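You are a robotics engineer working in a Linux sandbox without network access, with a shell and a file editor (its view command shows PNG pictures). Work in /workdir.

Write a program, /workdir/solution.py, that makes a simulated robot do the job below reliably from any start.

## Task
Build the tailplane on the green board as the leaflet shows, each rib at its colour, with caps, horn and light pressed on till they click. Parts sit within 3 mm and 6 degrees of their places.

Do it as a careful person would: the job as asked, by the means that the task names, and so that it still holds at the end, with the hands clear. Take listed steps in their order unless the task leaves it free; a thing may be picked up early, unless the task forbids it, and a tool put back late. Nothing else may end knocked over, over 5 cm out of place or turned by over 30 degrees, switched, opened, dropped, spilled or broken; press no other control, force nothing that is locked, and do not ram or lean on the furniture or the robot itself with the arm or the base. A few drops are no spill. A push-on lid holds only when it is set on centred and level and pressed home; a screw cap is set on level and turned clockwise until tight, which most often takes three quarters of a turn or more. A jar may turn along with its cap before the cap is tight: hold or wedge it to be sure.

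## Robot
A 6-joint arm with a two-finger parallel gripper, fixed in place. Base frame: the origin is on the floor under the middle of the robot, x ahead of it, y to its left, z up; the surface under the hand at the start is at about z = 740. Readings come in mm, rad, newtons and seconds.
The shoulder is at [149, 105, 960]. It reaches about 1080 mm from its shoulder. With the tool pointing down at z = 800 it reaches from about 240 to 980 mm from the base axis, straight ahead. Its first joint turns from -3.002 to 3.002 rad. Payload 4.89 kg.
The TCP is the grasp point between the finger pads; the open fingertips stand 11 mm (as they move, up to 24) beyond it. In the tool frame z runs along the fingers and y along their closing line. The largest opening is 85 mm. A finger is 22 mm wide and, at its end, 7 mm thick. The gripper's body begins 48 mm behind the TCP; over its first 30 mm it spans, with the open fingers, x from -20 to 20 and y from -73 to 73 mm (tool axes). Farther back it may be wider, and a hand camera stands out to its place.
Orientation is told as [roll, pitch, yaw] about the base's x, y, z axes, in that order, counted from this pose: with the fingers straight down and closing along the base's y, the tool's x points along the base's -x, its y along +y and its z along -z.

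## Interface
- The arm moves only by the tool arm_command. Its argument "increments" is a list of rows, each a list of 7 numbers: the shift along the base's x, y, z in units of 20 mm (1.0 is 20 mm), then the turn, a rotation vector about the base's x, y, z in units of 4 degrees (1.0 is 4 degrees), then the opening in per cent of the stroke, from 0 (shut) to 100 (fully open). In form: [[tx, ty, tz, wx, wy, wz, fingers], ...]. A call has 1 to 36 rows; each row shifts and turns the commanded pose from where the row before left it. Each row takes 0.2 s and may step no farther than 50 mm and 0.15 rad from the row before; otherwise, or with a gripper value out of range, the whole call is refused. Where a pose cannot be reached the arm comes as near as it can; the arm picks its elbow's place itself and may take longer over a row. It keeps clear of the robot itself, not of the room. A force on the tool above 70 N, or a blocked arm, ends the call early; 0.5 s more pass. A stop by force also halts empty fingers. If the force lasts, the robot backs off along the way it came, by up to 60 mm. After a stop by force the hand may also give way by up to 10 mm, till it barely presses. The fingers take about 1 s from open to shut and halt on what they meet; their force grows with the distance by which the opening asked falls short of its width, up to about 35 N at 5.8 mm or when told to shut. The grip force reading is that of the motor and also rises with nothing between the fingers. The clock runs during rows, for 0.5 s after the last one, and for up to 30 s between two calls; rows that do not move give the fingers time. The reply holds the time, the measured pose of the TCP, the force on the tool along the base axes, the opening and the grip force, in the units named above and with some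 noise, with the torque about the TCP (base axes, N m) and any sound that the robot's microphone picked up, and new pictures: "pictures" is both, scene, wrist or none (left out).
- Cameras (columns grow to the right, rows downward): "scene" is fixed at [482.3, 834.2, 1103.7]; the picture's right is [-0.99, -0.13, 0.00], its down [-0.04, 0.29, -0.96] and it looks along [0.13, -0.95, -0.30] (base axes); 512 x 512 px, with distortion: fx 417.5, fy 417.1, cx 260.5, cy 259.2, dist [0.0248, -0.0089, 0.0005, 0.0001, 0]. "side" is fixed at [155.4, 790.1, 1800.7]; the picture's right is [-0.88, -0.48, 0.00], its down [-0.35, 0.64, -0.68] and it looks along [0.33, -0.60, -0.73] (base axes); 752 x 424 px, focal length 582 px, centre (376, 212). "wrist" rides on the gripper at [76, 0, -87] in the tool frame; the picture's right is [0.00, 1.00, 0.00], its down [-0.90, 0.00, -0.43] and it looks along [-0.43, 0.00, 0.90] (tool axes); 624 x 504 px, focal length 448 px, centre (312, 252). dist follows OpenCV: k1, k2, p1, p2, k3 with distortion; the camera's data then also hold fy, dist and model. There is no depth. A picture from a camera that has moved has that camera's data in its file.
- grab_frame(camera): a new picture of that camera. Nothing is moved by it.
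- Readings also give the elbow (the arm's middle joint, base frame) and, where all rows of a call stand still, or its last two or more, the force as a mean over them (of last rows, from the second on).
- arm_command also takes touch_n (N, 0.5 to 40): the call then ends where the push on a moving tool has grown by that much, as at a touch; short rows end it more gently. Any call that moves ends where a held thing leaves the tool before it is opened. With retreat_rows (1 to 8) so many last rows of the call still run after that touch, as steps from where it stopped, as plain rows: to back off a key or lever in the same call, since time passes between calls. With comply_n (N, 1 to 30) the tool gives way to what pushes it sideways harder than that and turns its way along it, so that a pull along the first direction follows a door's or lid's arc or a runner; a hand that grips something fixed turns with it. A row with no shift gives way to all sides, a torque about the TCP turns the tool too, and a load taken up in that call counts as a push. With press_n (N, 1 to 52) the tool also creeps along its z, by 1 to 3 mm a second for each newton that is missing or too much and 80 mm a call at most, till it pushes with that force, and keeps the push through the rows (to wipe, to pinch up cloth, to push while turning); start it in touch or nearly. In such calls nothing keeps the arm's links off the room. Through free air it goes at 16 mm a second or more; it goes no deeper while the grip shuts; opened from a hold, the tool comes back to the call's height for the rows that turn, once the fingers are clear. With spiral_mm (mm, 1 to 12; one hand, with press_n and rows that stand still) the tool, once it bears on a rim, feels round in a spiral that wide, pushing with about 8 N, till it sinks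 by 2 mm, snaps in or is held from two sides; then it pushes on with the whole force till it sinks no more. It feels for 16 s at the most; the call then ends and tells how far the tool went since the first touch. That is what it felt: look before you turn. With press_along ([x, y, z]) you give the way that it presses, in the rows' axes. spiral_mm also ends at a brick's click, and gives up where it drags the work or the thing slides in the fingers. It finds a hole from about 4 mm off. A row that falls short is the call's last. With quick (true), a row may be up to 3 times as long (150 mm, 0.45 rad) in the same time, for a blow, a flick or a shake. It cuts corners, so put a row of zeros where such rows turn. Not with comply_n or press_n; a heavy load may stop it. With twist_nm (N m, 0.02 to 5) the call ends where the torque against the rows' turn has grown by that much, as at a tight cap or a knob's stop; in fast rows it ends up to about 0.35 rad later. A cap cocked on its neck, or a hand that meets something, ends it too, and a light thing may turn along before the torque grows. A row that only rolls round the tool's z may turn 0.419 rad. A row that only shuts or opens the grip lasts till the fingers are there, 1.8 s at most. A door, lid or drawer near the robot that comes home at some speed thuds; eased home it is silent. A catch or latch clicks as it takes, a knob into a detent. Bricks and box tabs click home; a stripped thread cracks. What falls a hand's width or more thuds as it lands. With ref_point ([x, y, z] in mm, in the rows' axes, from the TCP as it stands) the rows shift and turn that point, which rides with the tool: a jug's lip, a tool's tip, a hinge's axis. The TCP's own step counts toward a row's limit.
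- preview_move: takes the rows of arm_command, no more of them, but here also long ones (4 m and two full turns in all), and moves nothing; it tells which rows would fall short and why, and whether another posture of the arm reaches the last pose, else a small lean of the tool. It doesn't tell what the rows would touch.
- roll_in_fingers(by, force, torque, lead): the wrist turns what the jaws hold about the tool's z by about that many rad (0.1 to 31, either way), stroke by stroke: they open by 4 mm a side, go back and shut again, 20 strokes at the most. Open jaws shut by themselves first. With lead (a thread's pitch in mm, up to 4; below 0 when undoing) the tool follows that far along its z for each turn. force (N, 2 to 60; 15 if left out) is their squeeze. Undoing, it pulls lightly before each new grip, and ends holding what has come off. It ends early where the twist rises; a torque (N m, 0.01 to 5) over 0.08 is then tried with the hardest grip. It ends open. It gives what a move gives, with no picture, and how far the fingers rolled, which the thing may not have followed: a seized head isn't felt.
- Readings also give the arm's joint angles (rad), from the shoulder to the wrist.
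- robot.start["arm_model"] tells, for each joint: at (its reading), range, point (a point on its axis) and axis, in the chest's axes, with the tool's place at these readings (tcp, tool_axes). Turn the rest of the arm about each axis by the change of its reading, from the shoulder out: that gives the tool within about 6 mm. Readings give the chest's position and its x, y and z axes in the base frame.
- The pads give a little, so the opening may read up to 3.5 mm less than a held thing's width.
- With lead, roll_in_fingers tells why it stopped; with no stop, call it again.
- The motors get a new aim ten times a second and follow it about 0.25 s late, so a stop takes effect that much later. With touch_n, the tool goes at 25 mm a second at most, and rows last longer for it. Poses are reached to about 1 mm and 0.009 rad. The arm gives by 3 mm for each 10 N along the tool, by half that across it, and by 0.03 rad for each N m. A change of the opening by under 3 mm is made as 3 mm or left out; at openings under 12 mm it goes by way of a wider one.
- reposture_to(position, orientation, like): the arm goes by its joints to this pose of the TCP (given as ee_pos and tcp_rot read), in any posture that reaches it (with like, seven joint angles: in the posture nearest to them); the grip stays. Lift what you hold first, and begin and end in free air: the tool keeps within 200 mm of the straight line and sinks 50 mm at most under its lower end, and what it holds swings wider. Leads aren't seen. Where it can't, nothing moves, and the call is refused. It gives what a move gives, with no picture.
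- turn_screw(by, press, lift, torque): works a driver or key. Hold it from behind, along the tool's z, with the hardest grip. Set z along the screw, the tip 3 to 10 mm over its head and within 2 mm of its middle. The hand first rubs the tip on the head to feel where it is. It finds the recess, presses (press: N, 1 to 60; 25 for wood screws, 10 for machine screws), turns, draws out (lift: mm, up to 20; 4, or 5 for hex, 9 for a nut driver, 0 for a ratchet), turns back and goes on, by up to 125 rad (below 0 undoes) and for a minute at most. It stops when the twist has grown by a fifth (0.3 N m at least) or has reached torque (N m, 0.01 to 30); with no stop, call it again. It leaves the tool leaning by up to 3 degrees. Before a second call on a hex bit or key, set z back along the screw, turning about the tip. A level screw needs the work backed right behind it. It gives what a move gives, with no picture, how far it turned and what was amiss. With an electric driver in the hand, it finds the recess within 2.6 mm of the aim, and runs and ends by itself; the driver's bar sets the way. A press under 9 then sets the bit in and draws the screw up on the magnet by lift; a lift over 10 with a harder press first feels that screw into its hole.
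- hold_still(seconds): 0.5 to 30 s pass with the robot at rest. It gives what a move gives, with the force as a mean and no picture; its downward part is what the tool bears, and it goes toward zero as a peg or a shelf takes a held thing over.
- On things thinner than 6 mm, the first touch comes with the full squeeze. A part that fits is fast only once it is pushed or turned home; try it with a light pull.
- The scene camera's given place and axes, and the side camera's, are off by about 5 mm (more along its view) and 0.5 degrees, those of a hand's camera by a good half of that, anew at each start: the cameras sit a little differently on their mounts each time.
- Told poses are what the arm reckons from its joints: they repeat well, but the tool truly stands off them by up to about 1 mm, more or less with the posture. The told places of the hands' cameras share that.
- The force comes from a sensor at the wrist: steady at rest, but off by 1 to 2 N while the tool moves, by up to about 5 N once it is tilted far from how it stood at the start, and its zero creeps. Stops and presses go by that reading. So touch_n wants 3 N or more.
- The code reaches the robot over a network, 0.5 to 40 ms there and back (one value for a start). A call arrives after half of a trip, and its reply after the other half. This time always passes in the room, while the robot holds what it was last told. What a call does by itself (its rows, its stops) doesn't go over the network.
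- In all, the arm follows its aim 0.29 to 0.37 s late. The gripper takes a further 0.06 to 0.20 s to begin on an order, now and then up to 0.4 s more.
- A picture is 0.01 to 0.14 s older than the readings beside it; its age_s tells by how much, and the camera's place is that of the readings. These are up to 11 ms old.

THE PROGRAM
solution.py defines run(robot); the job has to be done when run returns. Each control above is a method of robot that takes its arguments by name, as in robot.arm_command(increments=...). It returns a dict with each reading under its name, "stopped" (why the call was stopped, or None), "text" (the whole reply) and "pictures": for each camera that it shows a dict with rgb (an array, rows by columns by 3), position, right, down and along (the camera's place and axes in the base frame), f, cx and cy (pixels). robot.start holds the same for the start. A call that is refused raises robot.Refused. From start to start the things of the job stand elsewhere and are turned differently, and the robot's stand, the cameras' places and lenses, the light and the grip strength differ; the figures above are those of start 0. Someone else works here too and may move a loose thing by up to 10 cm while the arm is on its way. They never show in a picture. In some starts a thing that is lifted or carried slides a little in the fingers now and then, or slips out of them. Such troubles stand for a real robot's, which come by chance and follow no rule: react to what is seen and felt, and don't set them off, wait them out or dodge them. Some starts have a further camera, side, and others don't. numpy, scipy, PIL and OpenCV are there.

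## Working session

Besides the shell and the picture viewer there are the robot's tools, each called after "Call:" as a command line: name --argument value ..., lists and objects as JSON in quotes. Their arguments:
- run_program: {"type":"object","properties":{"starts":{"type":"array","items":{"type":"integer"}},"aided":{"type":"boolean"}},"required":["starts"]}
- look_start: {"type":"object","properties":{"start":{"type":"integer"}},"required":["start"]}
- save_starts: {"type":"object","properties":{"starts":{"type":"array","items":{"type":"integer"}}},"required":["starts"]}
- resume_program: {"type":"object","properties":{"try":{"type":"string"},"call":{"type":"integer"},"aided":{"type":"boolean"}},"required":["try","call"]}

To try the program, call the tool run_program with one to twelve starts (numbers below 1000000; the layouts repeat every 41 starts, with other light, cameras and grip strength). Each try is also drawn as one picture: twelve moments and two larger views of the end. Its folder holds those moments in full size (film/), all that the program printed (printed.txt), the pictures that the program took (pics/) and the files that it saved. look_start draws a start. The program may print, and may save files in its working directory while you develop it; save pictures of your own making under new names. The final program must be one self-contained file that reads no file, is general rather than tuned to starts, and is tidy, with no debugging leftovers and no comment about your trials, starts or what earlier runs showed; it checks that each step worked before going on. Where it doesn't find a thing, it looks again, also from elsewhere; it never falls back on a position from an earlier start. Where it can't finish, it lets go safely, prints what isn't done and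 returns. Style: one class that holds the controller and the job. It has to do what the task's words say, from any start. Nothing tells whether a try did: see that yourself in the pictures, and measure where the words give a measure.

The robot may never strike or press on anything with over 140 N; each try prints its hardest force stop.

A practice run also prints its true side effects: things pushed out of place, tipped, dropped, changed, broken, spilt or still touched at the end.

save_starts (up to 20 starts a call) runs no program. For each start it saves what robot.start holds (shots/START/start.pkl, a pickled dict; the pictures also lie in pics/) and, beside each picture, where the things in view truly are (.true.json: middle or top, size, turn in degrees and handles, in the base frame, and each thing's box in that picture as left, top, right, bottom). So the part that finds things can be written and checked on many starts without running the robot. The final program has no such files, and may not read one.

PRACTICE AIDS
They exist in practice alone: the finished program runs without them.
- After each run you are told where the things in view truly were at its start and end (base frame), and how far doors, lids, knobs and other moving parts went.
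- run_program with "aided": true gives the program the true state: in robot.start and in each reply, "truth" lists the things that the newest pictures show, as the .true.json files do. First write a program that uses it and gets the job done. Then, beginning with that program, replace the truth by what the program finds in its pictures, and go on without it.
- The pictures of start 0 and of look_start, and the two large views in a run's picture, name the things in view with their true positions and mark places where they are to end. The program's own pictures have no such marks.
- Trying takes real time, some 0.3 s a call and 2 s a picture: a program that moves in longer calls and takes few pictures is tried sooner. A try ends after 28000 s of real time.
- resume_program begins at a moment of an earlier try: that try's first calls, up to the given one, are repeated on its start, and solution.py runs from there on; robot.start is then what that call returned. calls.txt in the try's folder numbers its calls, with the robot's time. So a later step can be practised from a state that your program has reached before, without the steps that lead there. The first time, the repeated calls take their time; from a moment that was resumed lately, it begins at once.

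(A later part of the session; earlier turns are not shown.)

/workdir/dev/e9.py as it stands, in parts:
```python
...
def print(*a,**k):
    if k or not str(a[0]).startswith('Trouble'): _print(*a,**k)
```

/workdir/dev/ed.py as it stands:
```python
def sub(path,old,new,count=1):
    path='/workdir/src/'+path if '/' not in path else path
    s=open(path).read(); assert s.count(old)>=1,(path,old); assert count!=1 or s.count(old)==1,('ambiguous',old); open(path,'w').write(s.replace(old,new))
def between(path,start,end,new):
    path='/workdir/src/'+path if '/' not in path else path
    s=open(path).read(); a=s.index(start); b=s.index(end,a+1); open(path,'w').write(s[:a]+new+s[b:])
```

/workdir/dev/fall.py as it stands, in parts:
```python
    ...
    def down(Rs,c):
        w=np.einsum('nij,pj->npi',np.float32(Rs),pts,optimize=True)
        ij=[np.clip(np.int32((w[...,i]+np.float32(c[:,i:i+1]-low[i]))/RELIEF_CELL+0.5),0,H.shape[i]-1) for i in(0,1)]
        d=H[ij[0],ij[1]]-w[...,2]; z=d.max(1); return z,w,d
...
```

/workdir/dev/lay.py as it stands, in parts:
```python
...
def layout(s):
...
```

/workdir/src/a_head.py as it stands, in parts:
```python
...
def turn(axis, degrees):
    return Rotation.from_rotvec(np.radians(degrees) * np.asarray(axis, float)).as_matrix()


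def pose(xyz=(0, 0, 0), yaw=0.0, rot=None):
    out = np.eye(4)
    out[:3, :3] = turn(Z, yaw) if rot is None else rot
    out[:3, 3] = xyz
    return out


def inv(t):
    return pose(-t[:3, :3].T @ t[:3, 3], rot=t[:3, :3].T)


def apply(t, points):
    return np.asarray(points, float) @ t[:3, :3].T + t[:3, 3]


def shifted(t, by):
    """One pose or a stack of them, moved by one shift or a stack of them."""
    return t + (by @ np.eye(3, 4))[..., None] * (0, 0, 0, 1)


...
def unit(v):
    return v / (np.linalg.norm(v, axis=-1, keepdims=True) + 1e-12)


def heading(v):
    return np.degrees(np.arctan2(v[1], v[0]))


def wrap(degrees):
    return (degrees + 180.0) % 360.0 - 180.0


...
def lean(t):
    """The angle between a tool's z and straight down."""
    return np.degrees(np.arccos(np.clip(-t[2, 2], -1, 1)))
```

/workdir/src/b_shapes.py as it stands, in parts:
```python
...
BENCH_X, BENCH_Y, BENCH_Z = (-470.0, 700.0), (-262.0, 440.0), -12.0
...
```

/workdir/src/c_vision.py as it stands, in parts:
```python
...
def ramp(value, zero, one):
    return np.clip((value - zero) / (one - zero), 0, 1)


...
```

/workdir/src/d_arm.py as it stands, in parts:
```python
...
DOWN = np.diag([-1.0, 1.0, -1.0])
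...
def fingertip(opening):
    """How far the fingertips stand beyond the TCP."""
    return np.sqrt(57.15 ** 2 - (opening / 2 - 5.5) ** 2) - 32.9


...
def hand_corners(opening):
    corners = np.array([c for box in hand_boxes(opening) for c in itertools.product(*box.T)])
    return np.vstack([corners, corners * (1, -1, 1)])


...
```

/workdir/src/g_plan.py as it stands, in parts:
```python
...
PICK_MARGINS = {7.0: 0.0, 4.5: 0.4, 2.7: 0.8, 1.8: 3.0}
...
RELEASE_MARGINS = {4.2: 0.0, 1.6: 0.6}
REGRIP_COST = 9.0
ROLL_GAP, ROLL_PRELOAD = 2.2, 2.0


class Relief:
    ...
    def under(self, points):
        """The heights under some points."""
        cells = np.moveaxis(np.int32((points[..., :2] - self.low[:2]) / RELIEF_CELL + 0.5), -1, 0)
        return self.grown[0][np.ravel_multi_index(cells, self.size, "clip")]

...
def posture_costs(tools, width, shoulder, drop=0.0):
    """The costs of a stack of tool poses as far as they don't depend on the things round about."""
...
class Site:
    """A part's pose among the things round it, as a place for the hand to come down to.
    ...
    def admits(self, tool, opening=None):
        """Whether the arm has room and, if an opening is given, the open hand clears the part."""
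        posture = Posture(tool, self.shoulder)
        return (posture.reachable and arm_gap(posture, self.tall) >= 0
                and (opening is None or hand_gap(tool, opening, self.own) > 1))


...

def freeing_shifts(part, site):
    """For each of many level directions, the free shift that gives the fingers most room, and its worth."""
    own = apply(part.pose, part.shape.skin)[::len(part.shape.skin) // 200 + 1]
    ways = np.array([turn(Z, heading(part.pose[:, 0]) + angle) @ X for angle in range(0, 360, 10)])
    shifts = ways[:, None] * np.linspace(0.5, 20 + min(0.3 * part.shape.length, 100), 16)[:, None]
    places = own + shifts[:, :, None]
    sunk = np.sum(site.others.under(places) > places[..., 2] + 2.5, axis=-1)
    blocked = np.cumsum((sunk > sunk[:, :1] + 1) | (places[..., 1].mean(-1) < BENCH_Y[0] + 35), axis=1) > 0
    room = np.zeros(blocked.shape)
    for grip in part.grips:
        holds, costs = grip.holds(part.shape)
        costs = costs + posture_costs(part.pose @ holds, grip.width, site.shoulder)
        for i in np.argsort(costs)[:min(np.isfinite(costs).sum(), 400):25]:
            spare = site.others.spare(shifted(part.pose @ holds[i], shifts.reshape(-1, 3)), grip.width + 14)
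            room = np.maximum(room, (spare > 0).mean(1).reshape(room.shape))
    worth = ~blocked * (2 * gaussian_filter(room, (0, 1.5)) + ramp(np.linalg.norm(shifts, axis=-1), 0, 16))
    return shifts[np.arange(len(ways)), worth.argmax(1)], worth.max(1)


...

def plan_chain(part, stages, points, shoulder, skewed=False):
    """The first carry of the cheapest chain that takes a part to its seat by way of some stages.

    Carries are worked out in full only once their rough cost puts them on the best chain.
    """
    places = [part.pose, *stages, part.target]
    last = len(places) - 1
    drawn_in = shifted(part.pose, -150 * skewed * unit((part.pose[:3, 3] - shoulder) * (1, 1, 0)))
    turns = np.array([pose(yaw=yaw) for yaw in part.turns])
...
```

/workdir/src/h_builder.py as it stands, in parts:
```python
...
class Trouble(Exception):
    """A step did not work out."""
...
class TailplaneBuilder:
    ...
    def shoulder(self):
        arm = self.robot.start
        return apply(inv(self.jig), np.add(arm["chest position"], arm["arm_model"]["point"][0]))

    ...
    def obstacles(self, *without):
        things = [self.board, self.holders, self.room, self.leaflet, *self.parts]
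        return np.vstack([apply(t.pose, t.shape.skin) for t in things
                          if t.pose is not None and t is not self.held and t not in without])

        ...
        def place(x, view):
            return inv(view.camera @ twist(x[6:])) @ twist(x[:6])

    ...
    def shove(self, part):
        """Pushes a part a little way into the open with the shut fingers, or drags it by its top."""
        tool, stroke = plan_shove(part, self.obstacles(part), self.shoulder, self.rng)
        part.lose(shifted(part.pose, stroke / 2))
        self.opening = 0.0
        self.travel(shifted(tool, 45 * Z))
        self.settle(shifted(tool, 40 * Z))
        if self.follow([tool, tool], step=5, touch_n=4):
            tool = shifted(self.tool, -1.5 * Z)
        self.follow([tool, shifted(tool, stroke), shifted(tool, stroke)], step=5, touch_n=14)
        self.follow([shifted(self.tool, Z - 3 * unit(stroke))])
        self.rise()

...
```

```bash
cd /workdir/dev; grep -h "locate" ../runs/025_start17/log.txt ../runs/015_start9/log.txt | cut -c1-120 | head -50; tail -3 ../runs/025_start17/log.txt; cat truth.py; cat ../src/b_shapes.py | sed -n 110,249p
```

```text
   #29 locate main spar         0.43 [  -0. -210.    6.] up [0.0, 0.0, 1.0] yaw -0 6s
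   #29 locate hinge spar        0.62 [  -0. -166.    6.] up [-0.0, -0.0, 1.0] yaw -0 0s
   #29 locate red rib           0.71 [-354. -128.    9.] up [0.0, 0.0, 1.0] yaw 90 1s
   #29 locate yellow rib        0.73 [-243. -131.    9.] up [0.0, 0.0, 1.0] yaw 90 0s
   #29 locate green rib         0.74 [-428. -133.    9.] up [0.0, -0.0, 1.0] yaw 90 0s
   #29 locate blue rib          0.67 [-317. -136.    9.] up [0.0, 0.0, 1.0] yaw 90 0s
   #29 locate black rib         0.67 [-391. -138.    9.] up [-0.0, -0.0, 1.0] yaw 90 0s
   #29 locate white rib         0.61 [-280. -142.    9.] up [0.0, 0.0, 1.0] yaw 90 0s
   #29 locate tip block         0.82 [-406.  152.    8.] up [0.0, 0.0, 1.0] yaw -98 2s
   #29 locate root bracket      0.86 [-49. 142.   2.] up [-0.0, -0.0, 1.0] yaw -172 2s
   #29 locate tip bracket       0.81 [-233.   42.    2.] up [-0.0, -0.0, 1.0] yaw -117 2s
   #29 locate elevator          0.83 [477. -29.  -6.] up [-0.0, -0.0, 1.0] yaw 113 2s
   #29 locate main spar         sup 0.45 col 1.00 [   0.6 -209.9   -8.    -0.    -0.     0.1] 10s
   #29 locate hinge spar        sup 0.62 col 1.00 [   0.2 -166.2   -7.9    0.    -0.     0. ] 0s
   #29 locate red rib           sup 0.76 col 1.00 [-353.1 -155.5   -8.1   -0.    -0.    90.2] 1s
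   #29 locate yellow rib        sup 0.75 col 1.00 [-242.1 -155.4   -8.     0.    -0.    90. ] 1s
   #29 locate green rib         sup 0.83 col 0.82 [-427.2 -156.    -8.     0.     0.    90.1] 1s
   #29 locate blue rib          sup 0.65 col 1.00 [-316.2 -155.4   -8.1    0.     0.    90. ] 0s
   #29 locate black rib         sup 0.72 col 1.00 [-390.  -155.8   -8.    -0.    -0.    90. ] 0s
   #29 locate white rib         sup 0.72 col 0.71 [-279.1 -155.3   -8.     0.     0.    90. ] 0s
   #29 locate tip block         sup 0.78 col 1.00 [-440.9   58.2  -12.    -0.    -0.    89.1] 3s
   #29 locate root bracket      sup 0.86 col 1.00 [-272.7   82.1  -12.     0.     0.  -164.5] 2s
   #29 locate tip bracket       sup 0.70 col 1.00 [-200.5  231.   -12.1    0.     0.   -92.8] 2s
   #29 locate elevator          sup 0.78 col 1.00 [490.2  56.7 -12.   -0.   -0.  101.2] 3s
   #29 locate root cap          sup 0.96 col 1.00 [ 233.2 -206.6  -12.     0.     0.     0.1] 1s
   #29 locate tip cap           sup 0.95 col 1.00 [ 184.2 -246.6  -12.    -0.    -0.    -0. ] 1s
   #29 locate front stringer    sup 0.86 col 1.00 [260.7 -15.1 -11.8  -0.    0.   88.3] 2s
   #29 locate rear stringer     sup 0.77 col 1.00 [221.  -28.4 -11.4  -0.    0.   87.3] 1s
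   #29 locate leading edge rod  sup 0.87 col 1.00 [379.8 -19.1 -12.2  -0.    0.   96.8] 2s
   #29 locate light             sup 0.88 col 1.00 [ 476.3 -168.8  -12.    -0.    -0.    -0. ] 1s
   #29 locate horn              sup 0.76 col 1.00 [ 359.6 -242.    -2.6   95.2   43.2   34.9] 4s
   #29 locate root block        sup 0.67 col 1.00 [-355.3  157.   -12.     0.    -0.   -89.4] 2s
   #29 locate root bracket      0.86 [-49. 142.   2.] up [-0.0, -0.0, 1.0] yaw -172 2s
   #29 locate tip bracket       0.81 [-233.   42.    2.] up [-0.0, -0.0, 1.0] yaw -117 2s
   #29 locate elevator          0.83 [477. -29.  -6.] up [-0.0, -0.0, 1.0] yaw 113 2s
import json,glob,pickle,numpy as np
def things(s):
    seen={}
    for f in sorted(glob.glob(f'/workdir/shots/{s}/pics/*.true.json')):
        for t in json.load(open(f))['things']:
            seen[(t['name'],tuple(t['centre']))]=t
    return list(seen.values())
def frame(s):
    """bench frame: origin board centre, u along span (root->tip), v chordwise (away from robot)"""
    T=things(s)
    off={'hinge spar':(0,-166),'main spar':(0,-210),'red rib':(-354,-129),'green rib':(-428,-134),'white rib':(-280,-141)}
    c=[]
    for t in T:
        if t['name'] in off:
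            a=np.radians(t['yaw']); u=np.array([np.cos(a),np.sin(a)]); v=np.array([-u[1],u[0]])
            o=off[t['name']]
            c.append([*(np.array(t['centre'][:2])-u*o[0]-v*o[1]),t['yaw']])
    return np.median(c,0)
if __name__=='__main__':
  for s in range(28):
    f=frame(s); a=np.radians(f[2]); u=np.array([np.cos(a),np.sin(a)]); v=np.array([-u[1],u[0]])
    p=pickle.load(open(f'/workdir/shots/{s}/start.pkl','rb'))
    print('==',s,f.round(),p['ee_pos'],p['tcp_rot'],list(p['pictures']),p['joint angles'])
    o=[]
    for t in things(s):
        d=np.array(t['centre'][:2])-f[:2]
        o.append('%s(%d,%d,%d;%d%s)'%(t['name'][:7],d@u,d@v,t['centre'][2],(t['yaw']-f[2]+180)%360-180,' T%d'%t['tilt'] if t['tilt'] else ''))
    print(' '.join(x for x in o if not any(x.startswith(k) for k in ['red rib(-35','yellow (-24','green r(-42','blue ri(-31','black r(-39','white r(-28','white r(-27']) or not x.endswith(';0)')))
    """The corners of a chamfered notch, from left to right."""
    half, chamfer = width / 2, mouth + 3 * np.sign(floor - mouth)
    left = [(centre - half - 2, mouth), (centre - half, chamfer), (centre - half, floor)]
    return left + [(2 * centre - x, z) for x, z in left[::-1]]


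BENCH_X, BENCH_Y, BENCH_Z = (-470.0, 700.0), (-262.0, 440.0), -12.0
BOARD_HALF, SPAR_Y = (205.0, 115.0), 35.0
RIB_X = [-127.5 + 51 * i for i in range(6)]
RIB_COLOURS = ["red", "yellow", "green", "blue", "black", "white"]
RIB_NOSE = [97.3 - 5.2 * i for i in range(6)]
BLOCK_X, HINGE_X, HINGE_Y = 151.0, 102.0, -85.0
LAMP_PIN = (7.8, -27.0)
SOCKET = (-51.0, -2.0)
UNDERSIDE = [(-56, 0)] + notch(-SPAR_Y, 9.8, 0, 11) + notch(SPAR_Y, 9.8, 0, 11)


def spar_shape(material, hinged):
    cuts = [(x, 6.8, 17) for x in RIB_X] + [(s * BLOCK_X, 20.8, 17) for s in (-1, 1)]
    cuts += [(s * HINGE_X, 18.8, 18) for s in (-1, 1) if hinged]
    top = [p for x, width, floor in sorted(cuts) for p in notch(x, width, 28, floor)]
    outline = [(-170, 0), (-170, 28)] + top + [(170, 28), (170, 0)]
    return Shape().prism(outline, 1, -4.5, 4.5, material).done()


def rib_shape(nose, colour):
    colour = colour.replace("black", "ink")
    top = [(-56, 28)] + notch(-SPAR_Y, 10.8, 34, 24) + notch(SPAR_Y, 10.8, 34, 24)
    top += [(nose + dx, z) for dx, z in ((-9, 24), (-6.5, 20), (-6.5, 8), (6.5, 8), (6.5, 14),
                                         (8.5, 17), (11.5, 17), (11.5, 6), (5.5, 0))]
    shape = Shape().prism(UNDERSIDE + top[::-1], 1, -3, 3, "wood")
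    shape.mark(oblong((-11, 11), (-3, 3)), 2, 34, 1, colour)
    for side in (-1, 1):
        shape.mark(oblong((-11, 11), (6, 34)), 1, 3 * side, side, colour)
    return shape.done()


def block_shape(nose):
    top = [(nose - 6, 0), (nose, 8), (nose, 17), (nose - 9, 26), (50, 34), (-42, 34), (-56, 28)]
    return Shape().prism(UNDERSIDE + top, 1, -10, 10, "wood")


def tip_shape():
    fairing = [(-56, -21), (-50, -30), (-32, -38), (-8, -41), (22, -40), (52, -35), (68, -28),
               (75.5, -21)]
    shape = block_shape(80.6).prism(fairing, 2, 0, 30, "red")
    shape.box((-54.5, 65.5), (-21, -10), (24, 30), "red")
    return shape.lathe([(3.5, 30), (3.5, 38), (2.2, 40)], "steel", LAMP_PIN).done()


def bracket_shape():
    outline = [(-65, 0)] + notch(0, 9.8, 0, 8)
    outline += [(11, 0), (11, 18), (-18, 18), (-21, 15), (-21, 6), (-65, 6)]
    shape = Shape().prism(outline, 1, -9, 9, "white")
    return shape.lathe([(3.5, 6), (3.5, 25), (2, 28)], "white", (HINGE_Y + SPAR_Y, 0)).done()


def elevator_shape():
    outline = [(-150, 23), (150, 23), (150, 8.5), (147, -5.5), (135, -16.5), (110, -22), (-150, -30)]
    shape = Shape().prism(outline, 2, 0, 12, "yellow")
    holes = [circle((s * HINGE_X, 0), 4.3) for s in (-1, 1)]
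    holes.append(np.array(oblong((-5.4, 5.4), (-7.9, 7.9))) + SOCKET)
    for hole in holes:
        shape.mark(hole, 2, 12, 1, "hole").mark(hole, 2, 0, -1, "hole")
    return shape.done()


def dome_shape(radius, height, crown, material):
    arc = np.radians([0, 22, 45, 67, 84])
    profile = [(radius * np.cos(a), height - crown + crown * np.sin(a)) for a in arc]
    return Shape(1.5).lathe([(radius, 0)] + profile, material).mark(circle((0, 0), 3.8), 2, 0, -1, "hole").done()


def horn_shape():
    shape = Shape(1.5).box((-7.3, 7.3), (-4.8, 4.8), (-9.4, 0), "red")
    shape.box((-11.9, 11.9), (-8.8, 8.8), (0, 3.7), "red")
    return shape.prism([(-11.3, 3.7), (11.3, 3.7), (5, 30.5), (-5, 30.5)], 1, -3, 3, "red").done()


def board_shape():
    shape = Shape().box((-205, 205), (-115, 119), (BENCH_Z, 0), "wood")
    shape.mark(oblong((-205, 205), (-115, 119)), 2, 0, 1, "board")
    for x, colour in zip(RIB_X, RIB_COLOURS):
        shape.mark(circle((x, 0), 7.4), 2, 0.05, 1, colour)
    for sx in (-1, 1):
        shape.box((sx * HINGE_X - 15, sx * HINGE_X + 15), (-102, -66), (0, 10), "wood")
        for y in (-SPAR_Y, SPAR_Y):
            stop = [(sx * x, z) for x, z in ((170.4, 0), (182, 0), (182, 6), (172.4, 6), (170.4, 3))]
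            shape.prism(stop, 1, y - 12, y + 12, "wood")
            for sy in (-1, 1):
                cleat = [(y + sy * d, z) for d, z in ((4.9, 0), (12, 0), (12, 14), (6.9, 14), (4.9, 11))]
                shape.prism(cleat, 0, sx * 51 - 11, sx * 51 + 11, "wood")
    return shape.done()


RACK_X, RACK_Y, RACK_Z = [-243.0 - 37 * i for i in range(6)], -155.0, BENCH_Z + 4
STAND_Y = (-210.0, -166.0)
CRADLE = (331.0, -15.0)
HOLDER = (352.0, -210.0, 3.0)


def holders_shape():
    """The rib rack, the spar stands, the rod's cradles and the horn's holder."""
    shape = Shape()

    def comb(ends, slots, width, height):
        cuts = [p for centre in sorted(slots) for p in notch(centre, width, height, 4)]
        outline = [(ends[0], 0), (ends[0], height)] + cuts + [(ends[1], height), (ends[1], 0)]
        return np.array(outline) + (0, BENCH_Z)

    for y in (-19, 19, 53):
        shape.prism(comb((-444, -227), RACK_X, 7, 16), 1, RACK_Y + y - 5, RACK_Y + y + 5, "wood")
    for x in (-90, 90):
        shape.prism(comb((-226, -150), STAND_Y, 10, 16), 0, x - 10, x + 10, "wood")
    for y in (-91, 91):
        shape.prism(comb((CRADLE[0] - 13, CRADLE[0] + 13), CRADLE[:1], 13, 10), 1,
                    CRADLE[1] + y - 8, CRADLE[1] + y + 8, "wood")
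    x, y, z = HOLDER
    shape.box((x - 22, x + 22), (y - 15, y + 15), (BENCH_Z, z), "wood")
    return shape.mark(oblong((x - 5.7, x + 5.7), (y - 8.2, y + 8.2)), 2, z, 1, "hole").done()


def leaflet_shape():
    """A card that leans back on a folded foot; the origin is the middle of its lower edge."""
    shape = Shape(6).prism([(0, 0), (137, 263), (138, 262.5), (1, 0)], 0, -210, 210, "white")
    return shape.prism([(20, 0), (110, 190), (190, 0)], 0, -80, 80, "white").done()


def room_shape():
    """Room to keep out of: the tool chest and what stands on the next bench."""
    shape = Shape(12).box((510, 950), (-1000, -355), (0, 228), "red")
    shape.box((570, 950), (-1000, -540), (228, 300), "red")
    shape.box((-552, -502), (-215, -15), (BENCH_Z, 60), "wood")
    shape.box((-538, -516), (-105, -30), (60, 165), "wood")
    shape.box((-548, -502), (70, 130), (BENCH_Z, 105), "white")
    shape.box((-545, -507), (8, 48), (BENCH_Z, 45), "red")
    shape.box((-800, -570), (-230, 80), (BENCH_Z, 50), "wood")
    return shape.prism([(195, BENCH_Z), (335, 260), (400, BENCH_Z)], 0, -900, -485, "white").done()
```

View /workdir/shots/17/pics/000_scene.png

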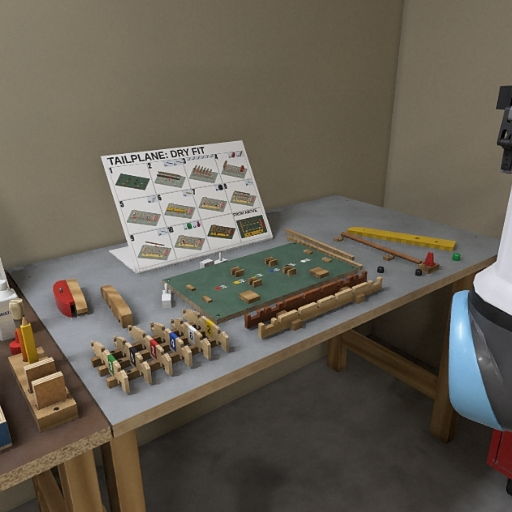

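```bash
cd /workdir/runs; for f in */log.txt; do awk -v f=${f%/*} '/^==/{name=$2" "$3} /plan cost/{p=$0} /took|!! .*take/{ if (p ~ /skew/) {sub(/ +/,"",p); r=$0; sub(/ +/,"",r); print f, name, "|", substr(p,1,75), "|", substr(r,1,70)}; p=""}' $f; done; echo; for f in */log.txt; do awk -v f=${f%/*} '/^==/{name=$2" "$3} /plan cost/{p=$0} /took|!! .*take/{ if (p ~ /PINCH/) {sub(/ +/,"",p); r=$0; sub(/ +/,"",r); print f, name, "|", substr(p,1,75), "|", substr(r,1,70)}; p=""}' $f; done; grep -c "shove " */log.txt | grep -v ":0"
```

```text
014_start8 root block | plan cost 14.8 w 20 open 52 tip [60.  0. 19.] lean 36 30 skew goal [-262.5  | #176 took w 19.9
014_start8 tip block | plan cost 18.9 w 51 open 83 tip [  4.  -15.4  22.5] lean 22 0 skew goal [15 | !! #298 take: the fingers missed the tip block
015_start10 root bracket | plan cost 21.3 w 18 open 50 tip [-7.6  0.  10.5] lean 41 40 skew goal [-170 | #277 took w 18.0
017_start5 red rib | plan cost 25.5 w 34 open 43 tip [18.   1.5 17. ] lean 22 10 skew goal [  58 | !! #131 take: the fingers missed the red rib
017_start5 red rib | plan cost 17.0 w 34 open 66 tip [23. -3. 17.] lean 26 0 skew goal [ -58.  - | !! #147 take: the fingers missed the red rib
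020_start7 tip block | plan cost 17.6 w 51 open 83 tip [  8.  -15.4  22.5] lean 15 0 skew goal [15 | !! #246 take: the fingers missed the tip block
020_start7 tip block | plan cost 17.6 w 51 open 83 tip [  8.  -15.4  22.5] lean 14 0 skew goal [15 | !! #263 take: the fingers missed the tip block
021_start12 red rib | plan cost 20.5 w 34 open 66 tip [28.   1.5 17. ] lean 17 0 skew goal [  58. | !! #105 take: the fingers missed the red rib
022_start12 main spar | plan cost 35.5 w 28 open 60 tip [-123.6   -1.5   14. ] lean 24 10 skew goal | !! #73 take: the fingers missed the main spar
022_start12 main spar | plan cost 45.1 w 28 open 50 tip [142.8  -0.   14. ] lean 38 30 skew goal [- | !! #93 take: the fingers missed the main spar
022_start12 main spar | plan cost 31.9 w 28 open 37 tip [126.    1.5  14. ] lean 20 0 skew goal [   | #112 took w 29.4
023_start14 leading edge | plan cost 28.7 w 12 open 17 tip [-100.    0.    6.] lean 14 10 skew goal [  | #942 took w 11.5
025_start16 rear stringer | plan cost 27.6 w 10 open 19 tip [-95.    0.    6.5] lean 20 0 skew goal [   | !! #328 take: the fingers missed the rear stringer [0.0, 18.9, 18.9]
025_start16 rear stringer | plan cost 36.0 w 10 open 42 tip [50.   0.   9.5] lean 41 40 skew goal [  0. | !! #341 take: the fingers missed the rear stringer [0.0, 42.4, 42.4]

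022_start11 black rib | plan cost PINCH 4.6 w 18 open 32 tip [89. -7.  8.] lean 10 5.4s | #325 took w 4.1
022_start12 main spar | plan cost PINCH 13.1 w 8 open 22 tip [-165.    3.   20.] lean 29 12.0s | !! #54 take: the fingers missed the main spar
022_start12 red rib | plan cost PINCH 6.9 w 18 open 23 tip [109.   4.   9.] lean 23 1.7s | #227 took w 16.3
022_start12 blue rib | plan cost PINCH 3.7 w 34 open 48 tip [-50.   9.  14.] lean 7 2.4s | #356 took w 33.6
022_start12 black rib | plan cost PINCH 7.2 w 16 open 30 tip [89. -5.  9.] lean 5 5.0s | #446 took w 3.8
023_start14 root bracket | plan cost PINCH 11.0 w 58 open 72 tip [-35.   1.   9.] lean 6 2.5s | #283 took w 25.9
023_start14 root bracket | plan cost PINCH 15.1 w 58 open 63 tip [-35.  -2.  10.] lean 6 2.6s | #302 took w 26.3
023_start14 leading edge | plan cost PINCH 16.4 w 10 open 15 tip [-42.  -0.   7.] lean 18 3.8s | !! #898 take: the fingers missed the leading edge rod [0.0, 15.9, 15.9
023_start14 leading edge | plan cost PINCH 18.2 w 10 open 15 tip [40. -0.  8.] lean 17 4.3s | !! #913 take: the fingers missed the leading edge rod [0.0, 14.8, 14.8
023_start14 leading edge | plan cost PINCH 14.9 w 10 open 15 tip [ 2. -0.  7.] lean 19 4.2s | !! #928 take: the fingers missed the leading edge rod [0.0, 15.9, 15.9
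023_start15 tip bracket | plan cost PINCH 1.9 w 76 open 85 tip [-22.  10.  22.] lean 6 1.6s | #330 took w 74.5
019_start6/log.txt:1
020_start7/log.txt:2
021_start11/log.txt:1
021_start12/log.txt:21
022_start11/log.txt:1
023_start14/log.txt:1
025_start16/log.txt:16
```

```bash
cd /workdir/dev; cat > /tmp/t.py <<'E'
from lay import *
for s in (17,16,8,10,27,15,3,22):
    b=layout(s); print(s,b.shoulder.round())
    for p in b.parts:
        if p.pose is not None and p.step>3:
            m=apply(p.pose,p.shape.middle); d=np.hypot(*(m-b.shoulder)[:2])
            if d>970: print('  ',p.name,m.round(),'d %.0f'%d,'yaw %.0f'%heading(p.pose[:,0]),'rel %.0f'%wrap(heading(p.pose[:,0])-heading(m-b.shoulder)), 'near %.0f'%np.hypot(*(apply(p.pose,p.shape.corners)-b.shoulder)[:,:2].T).min())
E
PYTHONPATH=. python /tmp/t.py
```

```text
Traceback (most recent call last):
  File "/tmp/t.py", line 1, in <module>
    from lay import *
  File "/workdir/dev/lay.py", line 2, in <module>
    from t19 import desc
  File "/workdir/dev/t19.py", line 1, in <module>
    from rp import *
  File "/workdir/dev/rp.py", line 2, in <module>
    from lib import *
  File "/workdir/dev/lib.py", line 2, in <module>
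    exec(''.join(open(f).read() for f in sorted(glob.glob('/workdir/src/*.py'))))
    ~~~~^^^^^^^^^^^^^^^^^^^^^^^^^^^^^^^^^^^^^^^^^^^^^^^^^^^^^^^^^^^^^^^^^^^^^^^^^
  File "<string>", line 14, in <module>
ModuleNotFoundError: No module named 'cv2'
```

```bash
cd /workdir/dev; PYTHONPATH=.:$PYTHONPATH python /tmp/t.py; cat lib.py; cat e9.py p.py
```

```text
17 [-150. -795.  208.]
   tip block [-406.  152.    8.] d 981 yaw -98 rel 157 near 908
   elevator [477. -27.  -6.] d 991 yaw 113 rel 62 near 906
   front stringer [257.  86.  -7.] d 970 yaw 88 rel 23 near 841
16 [-150. -745.  208.]
   tip block [-394.  201.    8.] d 977 yaw 94 rel -10 near 909
   rear stringer [513.  18.  -7.] d 1011 yaw 113 rel 64 near 953
8 [-100. -795.  208.]
   root block [-346.  193.    5.] d 1018 yaw -152 rel 104 near 991
   elevator [453.  78.  -6.] d 1033 yaw -96 rel -154 near 903
10 [ 150. -695.  208.]
   tip bracket [-270.  238.    2.] d 1023 yaw 120 rel 6 near 985
27 [ -50. -745.  208.]
   tip bracket [-236.  235.    2.] d 998 yaw -59 rel -160 near 959
15 [-100. -795.  208.]
   tip block [-412.  204.    8.] d 1047 yaw 77 rel -30 near 985
   elevator [450.  29.  -6.] d 991 yaw 75 rel 19 near 840
3 [ -50. -795.  208.]
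   tip block [-389.  165.    8.] d 1018 yaw -88 rel 163 near 945
   elevator [447.  88.  -6.] d 1013 yaw 73 rel 12 near 861
22 [ -50. -745.  208.]
   tip block [-418.  168.    8.] d 984 yaw 81 rel -31 near 923
   tip bracket [-268.  258.    2.] d 1026 yaw -102 rel 156 near 988
   elevator [482.  75.  -6.] d 978 yaw -105 rel -162 near 838
import glob,pickle,time
exec(''.join(open(f).read() for f in sorted(glob.glob('/workdir/src/*.py'))))
def overlay(view,items,zoom=2,crop=True,gain=1.3,pad=25):
    im=np.clip(255*(view.rgb[...,::-1]/255.)**(1/gain),0,255).astype(np.uint8)
    im=cv2.resize(im,None,fx=zoom,fy=zoom,interpolation=cv2.INTER_CUBIC); allp=[]
    for o in items:
        for p,d in zip(o.pixels,o.distinct):
            q=(p+0.5)*zoom-0.5; allp.append(q)
            cv2.circle(im,tuple(np.round(q*16).astype(int).tolist()),12,(255,0,255) if d else (255,128,0),-1,cv2.LINE_AA,4)
    if crop and allp:
        a=np.maximum(np.min(allp,0)-pad,0).astype(int); b=(np.max(allp,0)+pad).astype(int); im=im[a[1]:b[1],a[0]:b[0]]
    return im[::-1,::-1].copy()
def sheet(ims,width=1800,name='/tmp/m.png'):
    rows=[[]]
    for i in ims:
        if rows[-1] and sum(j.shape[1]+3 for j in rows[-1])+i.shape[1]>width: rows.append([])
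        rows[-1].append(i)
    R=[]
    for r in rows:
        h=max(i.shape[0] for i in r); R.append(np.hstack([np.pad(i,((0,h-i.shape[0]+3),(0,3),(0,0))) for i in r]))
    w=max(r.shape[1] for r in R)
    cv2.imwrite(name,np.vstack([np.pad(r,((0,0),(0,w-r.shape[1]),(0,0))) for r in R]))
np.set_printoptions(precision=2,suppress=True,linewidth=150)
def load(path):
    d=pickle.load(open(path,'rb')); vs=[]
    for q in d['views']:
        v=View.__new__(View); v.__dict__.update(q); v.balance(d['gains']); vs.append(v)
    d['views']=vs; return d
def small(v,f=0.6):
    im=v.rgb[...,::-1].copy(); im[v.hand]//=2
    return cv2.resize(im,None,fx=f,fy=f,interpolation=cv2.INTER_AREA)[::-1,::-1]

# drops parts on purpose and lets the program recover
import random as _random
def _drop(b,plan,share):
    part=b.held; hover=b.raised(plan.goal@inv(b.in_hand)); path=b.route(hover)
    poses=[b.aim]
    for g in path:
        s=poses[-1]; c=difference(s,g); n=int(max(np.linalg.norm(c[:3])/40,np.linalg.norm(c[3:])/7.5))+1
        poses+=[moved(s,c*(i+1)/n) for i in range(n)]
    k=max(2,int(share*(len(poses)-1))); poses=(poses+[poses[-1]]*3)[max(0,k+3-36):k+4]
    if np.linalg.norm((poses[0]-b.aim)[:3,3])>1: b.follow([poses[0]])
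    ch=[difference(b.jig@p,b.jig@q) for p,q in zip(poses,poses[1:])]
    rows=[[*c[:3]/20,*c[3:]/4,0.0 if i<len(ch)-4 else min(100,(b.reply['width']+14)/0.85)] for i,c in enumerate(ch)]
    b.opening=rows[-1][-1]*0.85; b.read(b.robot.arm_command(increments=np.array(rows).tolist())); b.aim=poses[-1]
    b.held=None; part.lose(poses[-3]@b.in_hand); LOG('   FORCED DROP',part.name,'%.2f'%share,part.last_at)
_put=TailplaneBuilder.put; _dropped=set(); _rng=[None]
def _put2(b,plan):
    p=b.held
    if p.name in _todo and p.name not in _dropped:
        _dropped.add(p.name); _drop(b,plan,_rng[0].uniform(0.15,0.95)); raise Trouble('x')
    _put(b,plan)
TailplaneBuilder.put=_put2; _todo=set()
def _build(b):
    _rng[0]=rng=_random.Random(int(b.robot.start['ee_pos'][0]*10)+SEED)
    _todo.update(p.name for p in b.parts if re.search(DROP,p.name) and rng.random()<SHARE)
    b.prepare()
    for step in sorted({p.step for p in b.parts}):
        due=[p for p in b.parts if p.step<=step]
        if step>LAST: break
        if all(p.placed for p in due): continue
        for _ in range(2):
            for p in due:
                if not p.placed and not hasattr(p,'failed'):
                    b.mount_part(p)
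                    if not p.placed: p.failed=True; LOG('GAVE UP',p.name); print('GAVE UP',p.name)
            b.check(due,step,3.0)
            if all(p.placed or hasattr(p,'failed') for p in due): break
        if sum(hasattr(p,'failed') for p in due)>1: break
TailplaneBuilder.build=_build
_print=print
def print(*a,**k):
    if k or not str(a[0]).startswith('Trouble'): _print(*a,**k)
DROP,SHARE,SEED,LAST='block|bracket|elev|cap|string|rod|light|horn',0.8,3,10
```

```bash
cd /workdir; cp -r src /tmp/src_backup_0700; cd dev; cat > /tmp/e.py <<'E'
from ed import *
between('g_plan.py','def freeing_shifts','def plan_chain','''def overreach(spots, shoulder):
    """How far some spots lie beyond the reach of a hand that points straight down."""
    return np.maximum(np.linalg.norm((spots - shoulder)[..., :2], axis=-1) - EASY_REACH, 0)


def freeing_shifts(part, site):
    """For each of many level directions, the free shift that best helps to grip a part, and its worth."""
    own = site.own[::len(site.own) // 200 + 1]
    beyond = overreach(own.mean(0), site.shoulder)
    ways = np.array([turn(Z, heading(part.pose[:, 0]) + angle) @ X for angle in range(0, 360, 10)])
    shifts = ways[:, None] * np.linspace(0.5, 20 + min(max(0.3 * part.shape.length, beyond), 90), 16)[:, None]
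    places = own + shifts[:, :, None]
    sunk = np.sum(site.others.under(places) > places[..., 2] + 2.5, axis=-1)
    blocked = np.cumsum((sunk > sunk[:, :1] + 1) | (places[..., 1].mean(-1) < BENCH_Y[0] + 35), axis=1) > 0
    room = np.zeros(blocked.shape)
    for grip in part.grips:
        holds, costs = grip.holds(part.shape)
        costs = costs + posture_costs(part.pose @ holds, grip.width, site.shoulder)
        for i in np.argsort(costs)[:min(np.isfinite(costs).sum(), 400):25]:
            spare = site.others.spare(shifted(part.pose @ holds[i], shifts.reshape(-1, 3)), grip.width + 14)
            room = np.maximum(room, (spare > 0).mean(1).reshape(room.shape))
    worth = ~blocked * (2 * gaussian_filter(room, (0, 1.5)) + ramp(np.linalg.norm(shifts, axis=-1), 0, 16)
                        + (beyond - overreach(places.mean(2), site.shoulder)) / 25)
    return shifts[np.arange(len(ways)), worth.argmax(1)], worth.max(1)


def plan_shove(part, points, shoulder, rng, count=16000):
    """A pose of the shut hand beside a part, or else on it, and a stroke that moves the part to a better place."""
    site = Site(part.shape, part.pose, points, shoulder, PICK_MARGINS)
    shifts, worth = freeing_shifts(part, site)
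    middle, odds = site.own.mean(0), np.exp(2 * worth)
    way, spots = rng.choice(len(shifts), count, p=odds / odds.sum()), rng.choice(site.own, count)
    run_up = unit(shifts[way]) * rng.uniform(0, 28, (count, 1))
    sideways = np.cross(unit((middle - shoulder) * (1, 1, 0)), Z)
    hands = np.array([pose(rot=turn(sideways, tilt) @ turn(Z, yaw) @ DOWN) @ pose(-Z * fingertip(0))
                      for tilt in (0, 0, 0, 15, 30, 45) for yaw in range(0, 360, 10)])
    hands[:, 2, 3] -= 6 + (hands[:, 2, :3] @ hand_corners(0.0).T).min(1) + hands[:, 2, 3]
    tools, strokes = shifted(rng.choice(hands, count), spots - run_up), run_up + shifts[way]
    free = np.min([site.others.spare(shifted(tools, share * strokes), 0.0)[:, 2] for share in np.linspace(0, 1, 6)], 0)
    tools = shifted(tools, Z * np.maximum(-free, 0)[:, None])
    landing = -site.everything.spare(tools, 0.0)[:, 2]
    off_centre = np.abs(np.cross(spots - middle, unit(run_up))[:, 2]) / part.shape.length
    costs = (0.1 * posture_costs(tools, 0.0, shoulder) - (worth + rng.normal(0, 0.5, len(worth)))[way]
             + 2 * off_centre + rng.normal(0, 0.1, count)
             + np.where(landing > 0.1, rng.uniform(1.5, 5) + 9 * (landing < 3), ramp(-free, 1, 2.5) + 9 * (free < -2.5)))
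    for i in np.argsort(costs)[:200]:
        if site.admits(tools[i]) and site.admits(shifted(tools[i], strokes[i])):
            return tools[i], strokes[i]
    return None


''')
sub('g_plan.py','REGRIP_COST = 9.0\n','REGRIP_COST = 9.0\nEASY_REACH = 880.0\n')
sub('h_builder.py','''        tool, stroke = plan_shove(part, self.obstacles(part), self.shoulder, self.rng)
''','''        plan = plan_shove(part, self.obstacles(part), self.shoulder, self.rng)
        if plan is None:
            raise Trouble(f"the {part.name} is out of reach")
        tool, stroke = plan
''')
E
PYTHONPATH=.:$PYTHONPATH python /tmp/e.py
cat > /tmp/t.py <<'E'
from lay import *
for s,name in ((17,'elevator'),(16,'rear stringer'),(8,'root block'),(10,'bracket'),(27,'bracket')):
    b=layout(s)
    p=max((p for p in b.parts if name in p.name and p.pose is not None),key=lambda p:np.linalg.norm(p.pose[:3,3]-b.shoulder))
    for q in b.parts:
        if q.step<p.step: q.pose,q.placed=q.seat,True
    for k in range(3):
        t0=time.time(); tool,stroke=plan_shove(p,b.obstacles(p),b.shoulder,b.rng); m=apply(p.pose,p.shape.middle)
        tip=apply(tool,Z*fingertip(0))
        print(s,p.name,'lean %.0f'%lean(tool),'tip in part',apply(inv(p.pose),tip).round(),'stroke',stroke.round(),'rel %.0f'%wrap(heading(stroke)-heading(b.shoulder-m)),'yaw of y %.0f'%wrap(heading(tool[:3,1])-heading(stroke)),'%.0fs'%(time.time()-t0))
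E
PYTHONPATH=.:$PYTHONPATH python /tmp/t.py
```

```text
17 elevator lean 45 tip in part [171.  16.  12.] stroke [  51. -121.    0.] rel 62 yaw of y -113 10s
17 elevator lean 45 tip in part [-29. -41.  15.] stroke [ -17. -137.    0.] rel 32 yaw of y -145 9s
17 elevator lean 45 tip in part [-30. -44.  15.] stroke [ -34. -110.    0.] rel 22 yaw of y 36 10s
16 rear stringer lean 30 tip in part [-20. -32.  11.] stroke [-115.  -75.    0.] rel -16 yaw of y -64 3s
16 rear stringer lean 30 tip in part [  2. -20.  11.] stroke [-100.  -93.    0.] rel -6 yaw of y -92 3s
16 rear stringer lean 30 tip in part [-23. -20.  11.] stroke [ -39. -128.    0.] rel 24 yaw of y -122 3s
8 root block lean 45 tip in part [ 31. -32.  36.] stroke [ 77. -99.   0.] rel 24 yaw of y -56 9s
8 root block lean 45 tip in part [ 32. -33.  32.] stroke [  56. -105.    0.] rel 14 yaw of y 103 9s
8 root block lean 45 tip in part [ 24. -32.  31.] stroke [  55. -103.    0.] rel 14 yaw of y -93 9s
10 tip bracket lean 30 tip in part [-29.  -6.  27.] stroke [  45. -123.    0.] rel -4 yaw of y 108 9s
10 tip bracket lean 30 tip in part [-22.  -2.  18.] stroke [  46. -128.    0.] rel -4 yaw of y -44 9s
10 tip bracket lean 30 tip in part [-27.  -1.  27.] stroke [  46. -125.    0.] rel -4 yaw of y -34 9s
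27 tip bracket lean 45 tip in part [-73.  13.  29.] stroke [   2. -134.    0.] rel -10 yaw of y -157 10s
27 tip bracket lean 45 tip in part [-68.  12.  23.] stroke [ -21. -132.    0.] rel -20 yaw of y 5 9s
27 tip bracket lean 45 tip in part [-68.   8.  27.] stroke [   2. -132.    0.] rel -10 yaw of y 9 8s
```

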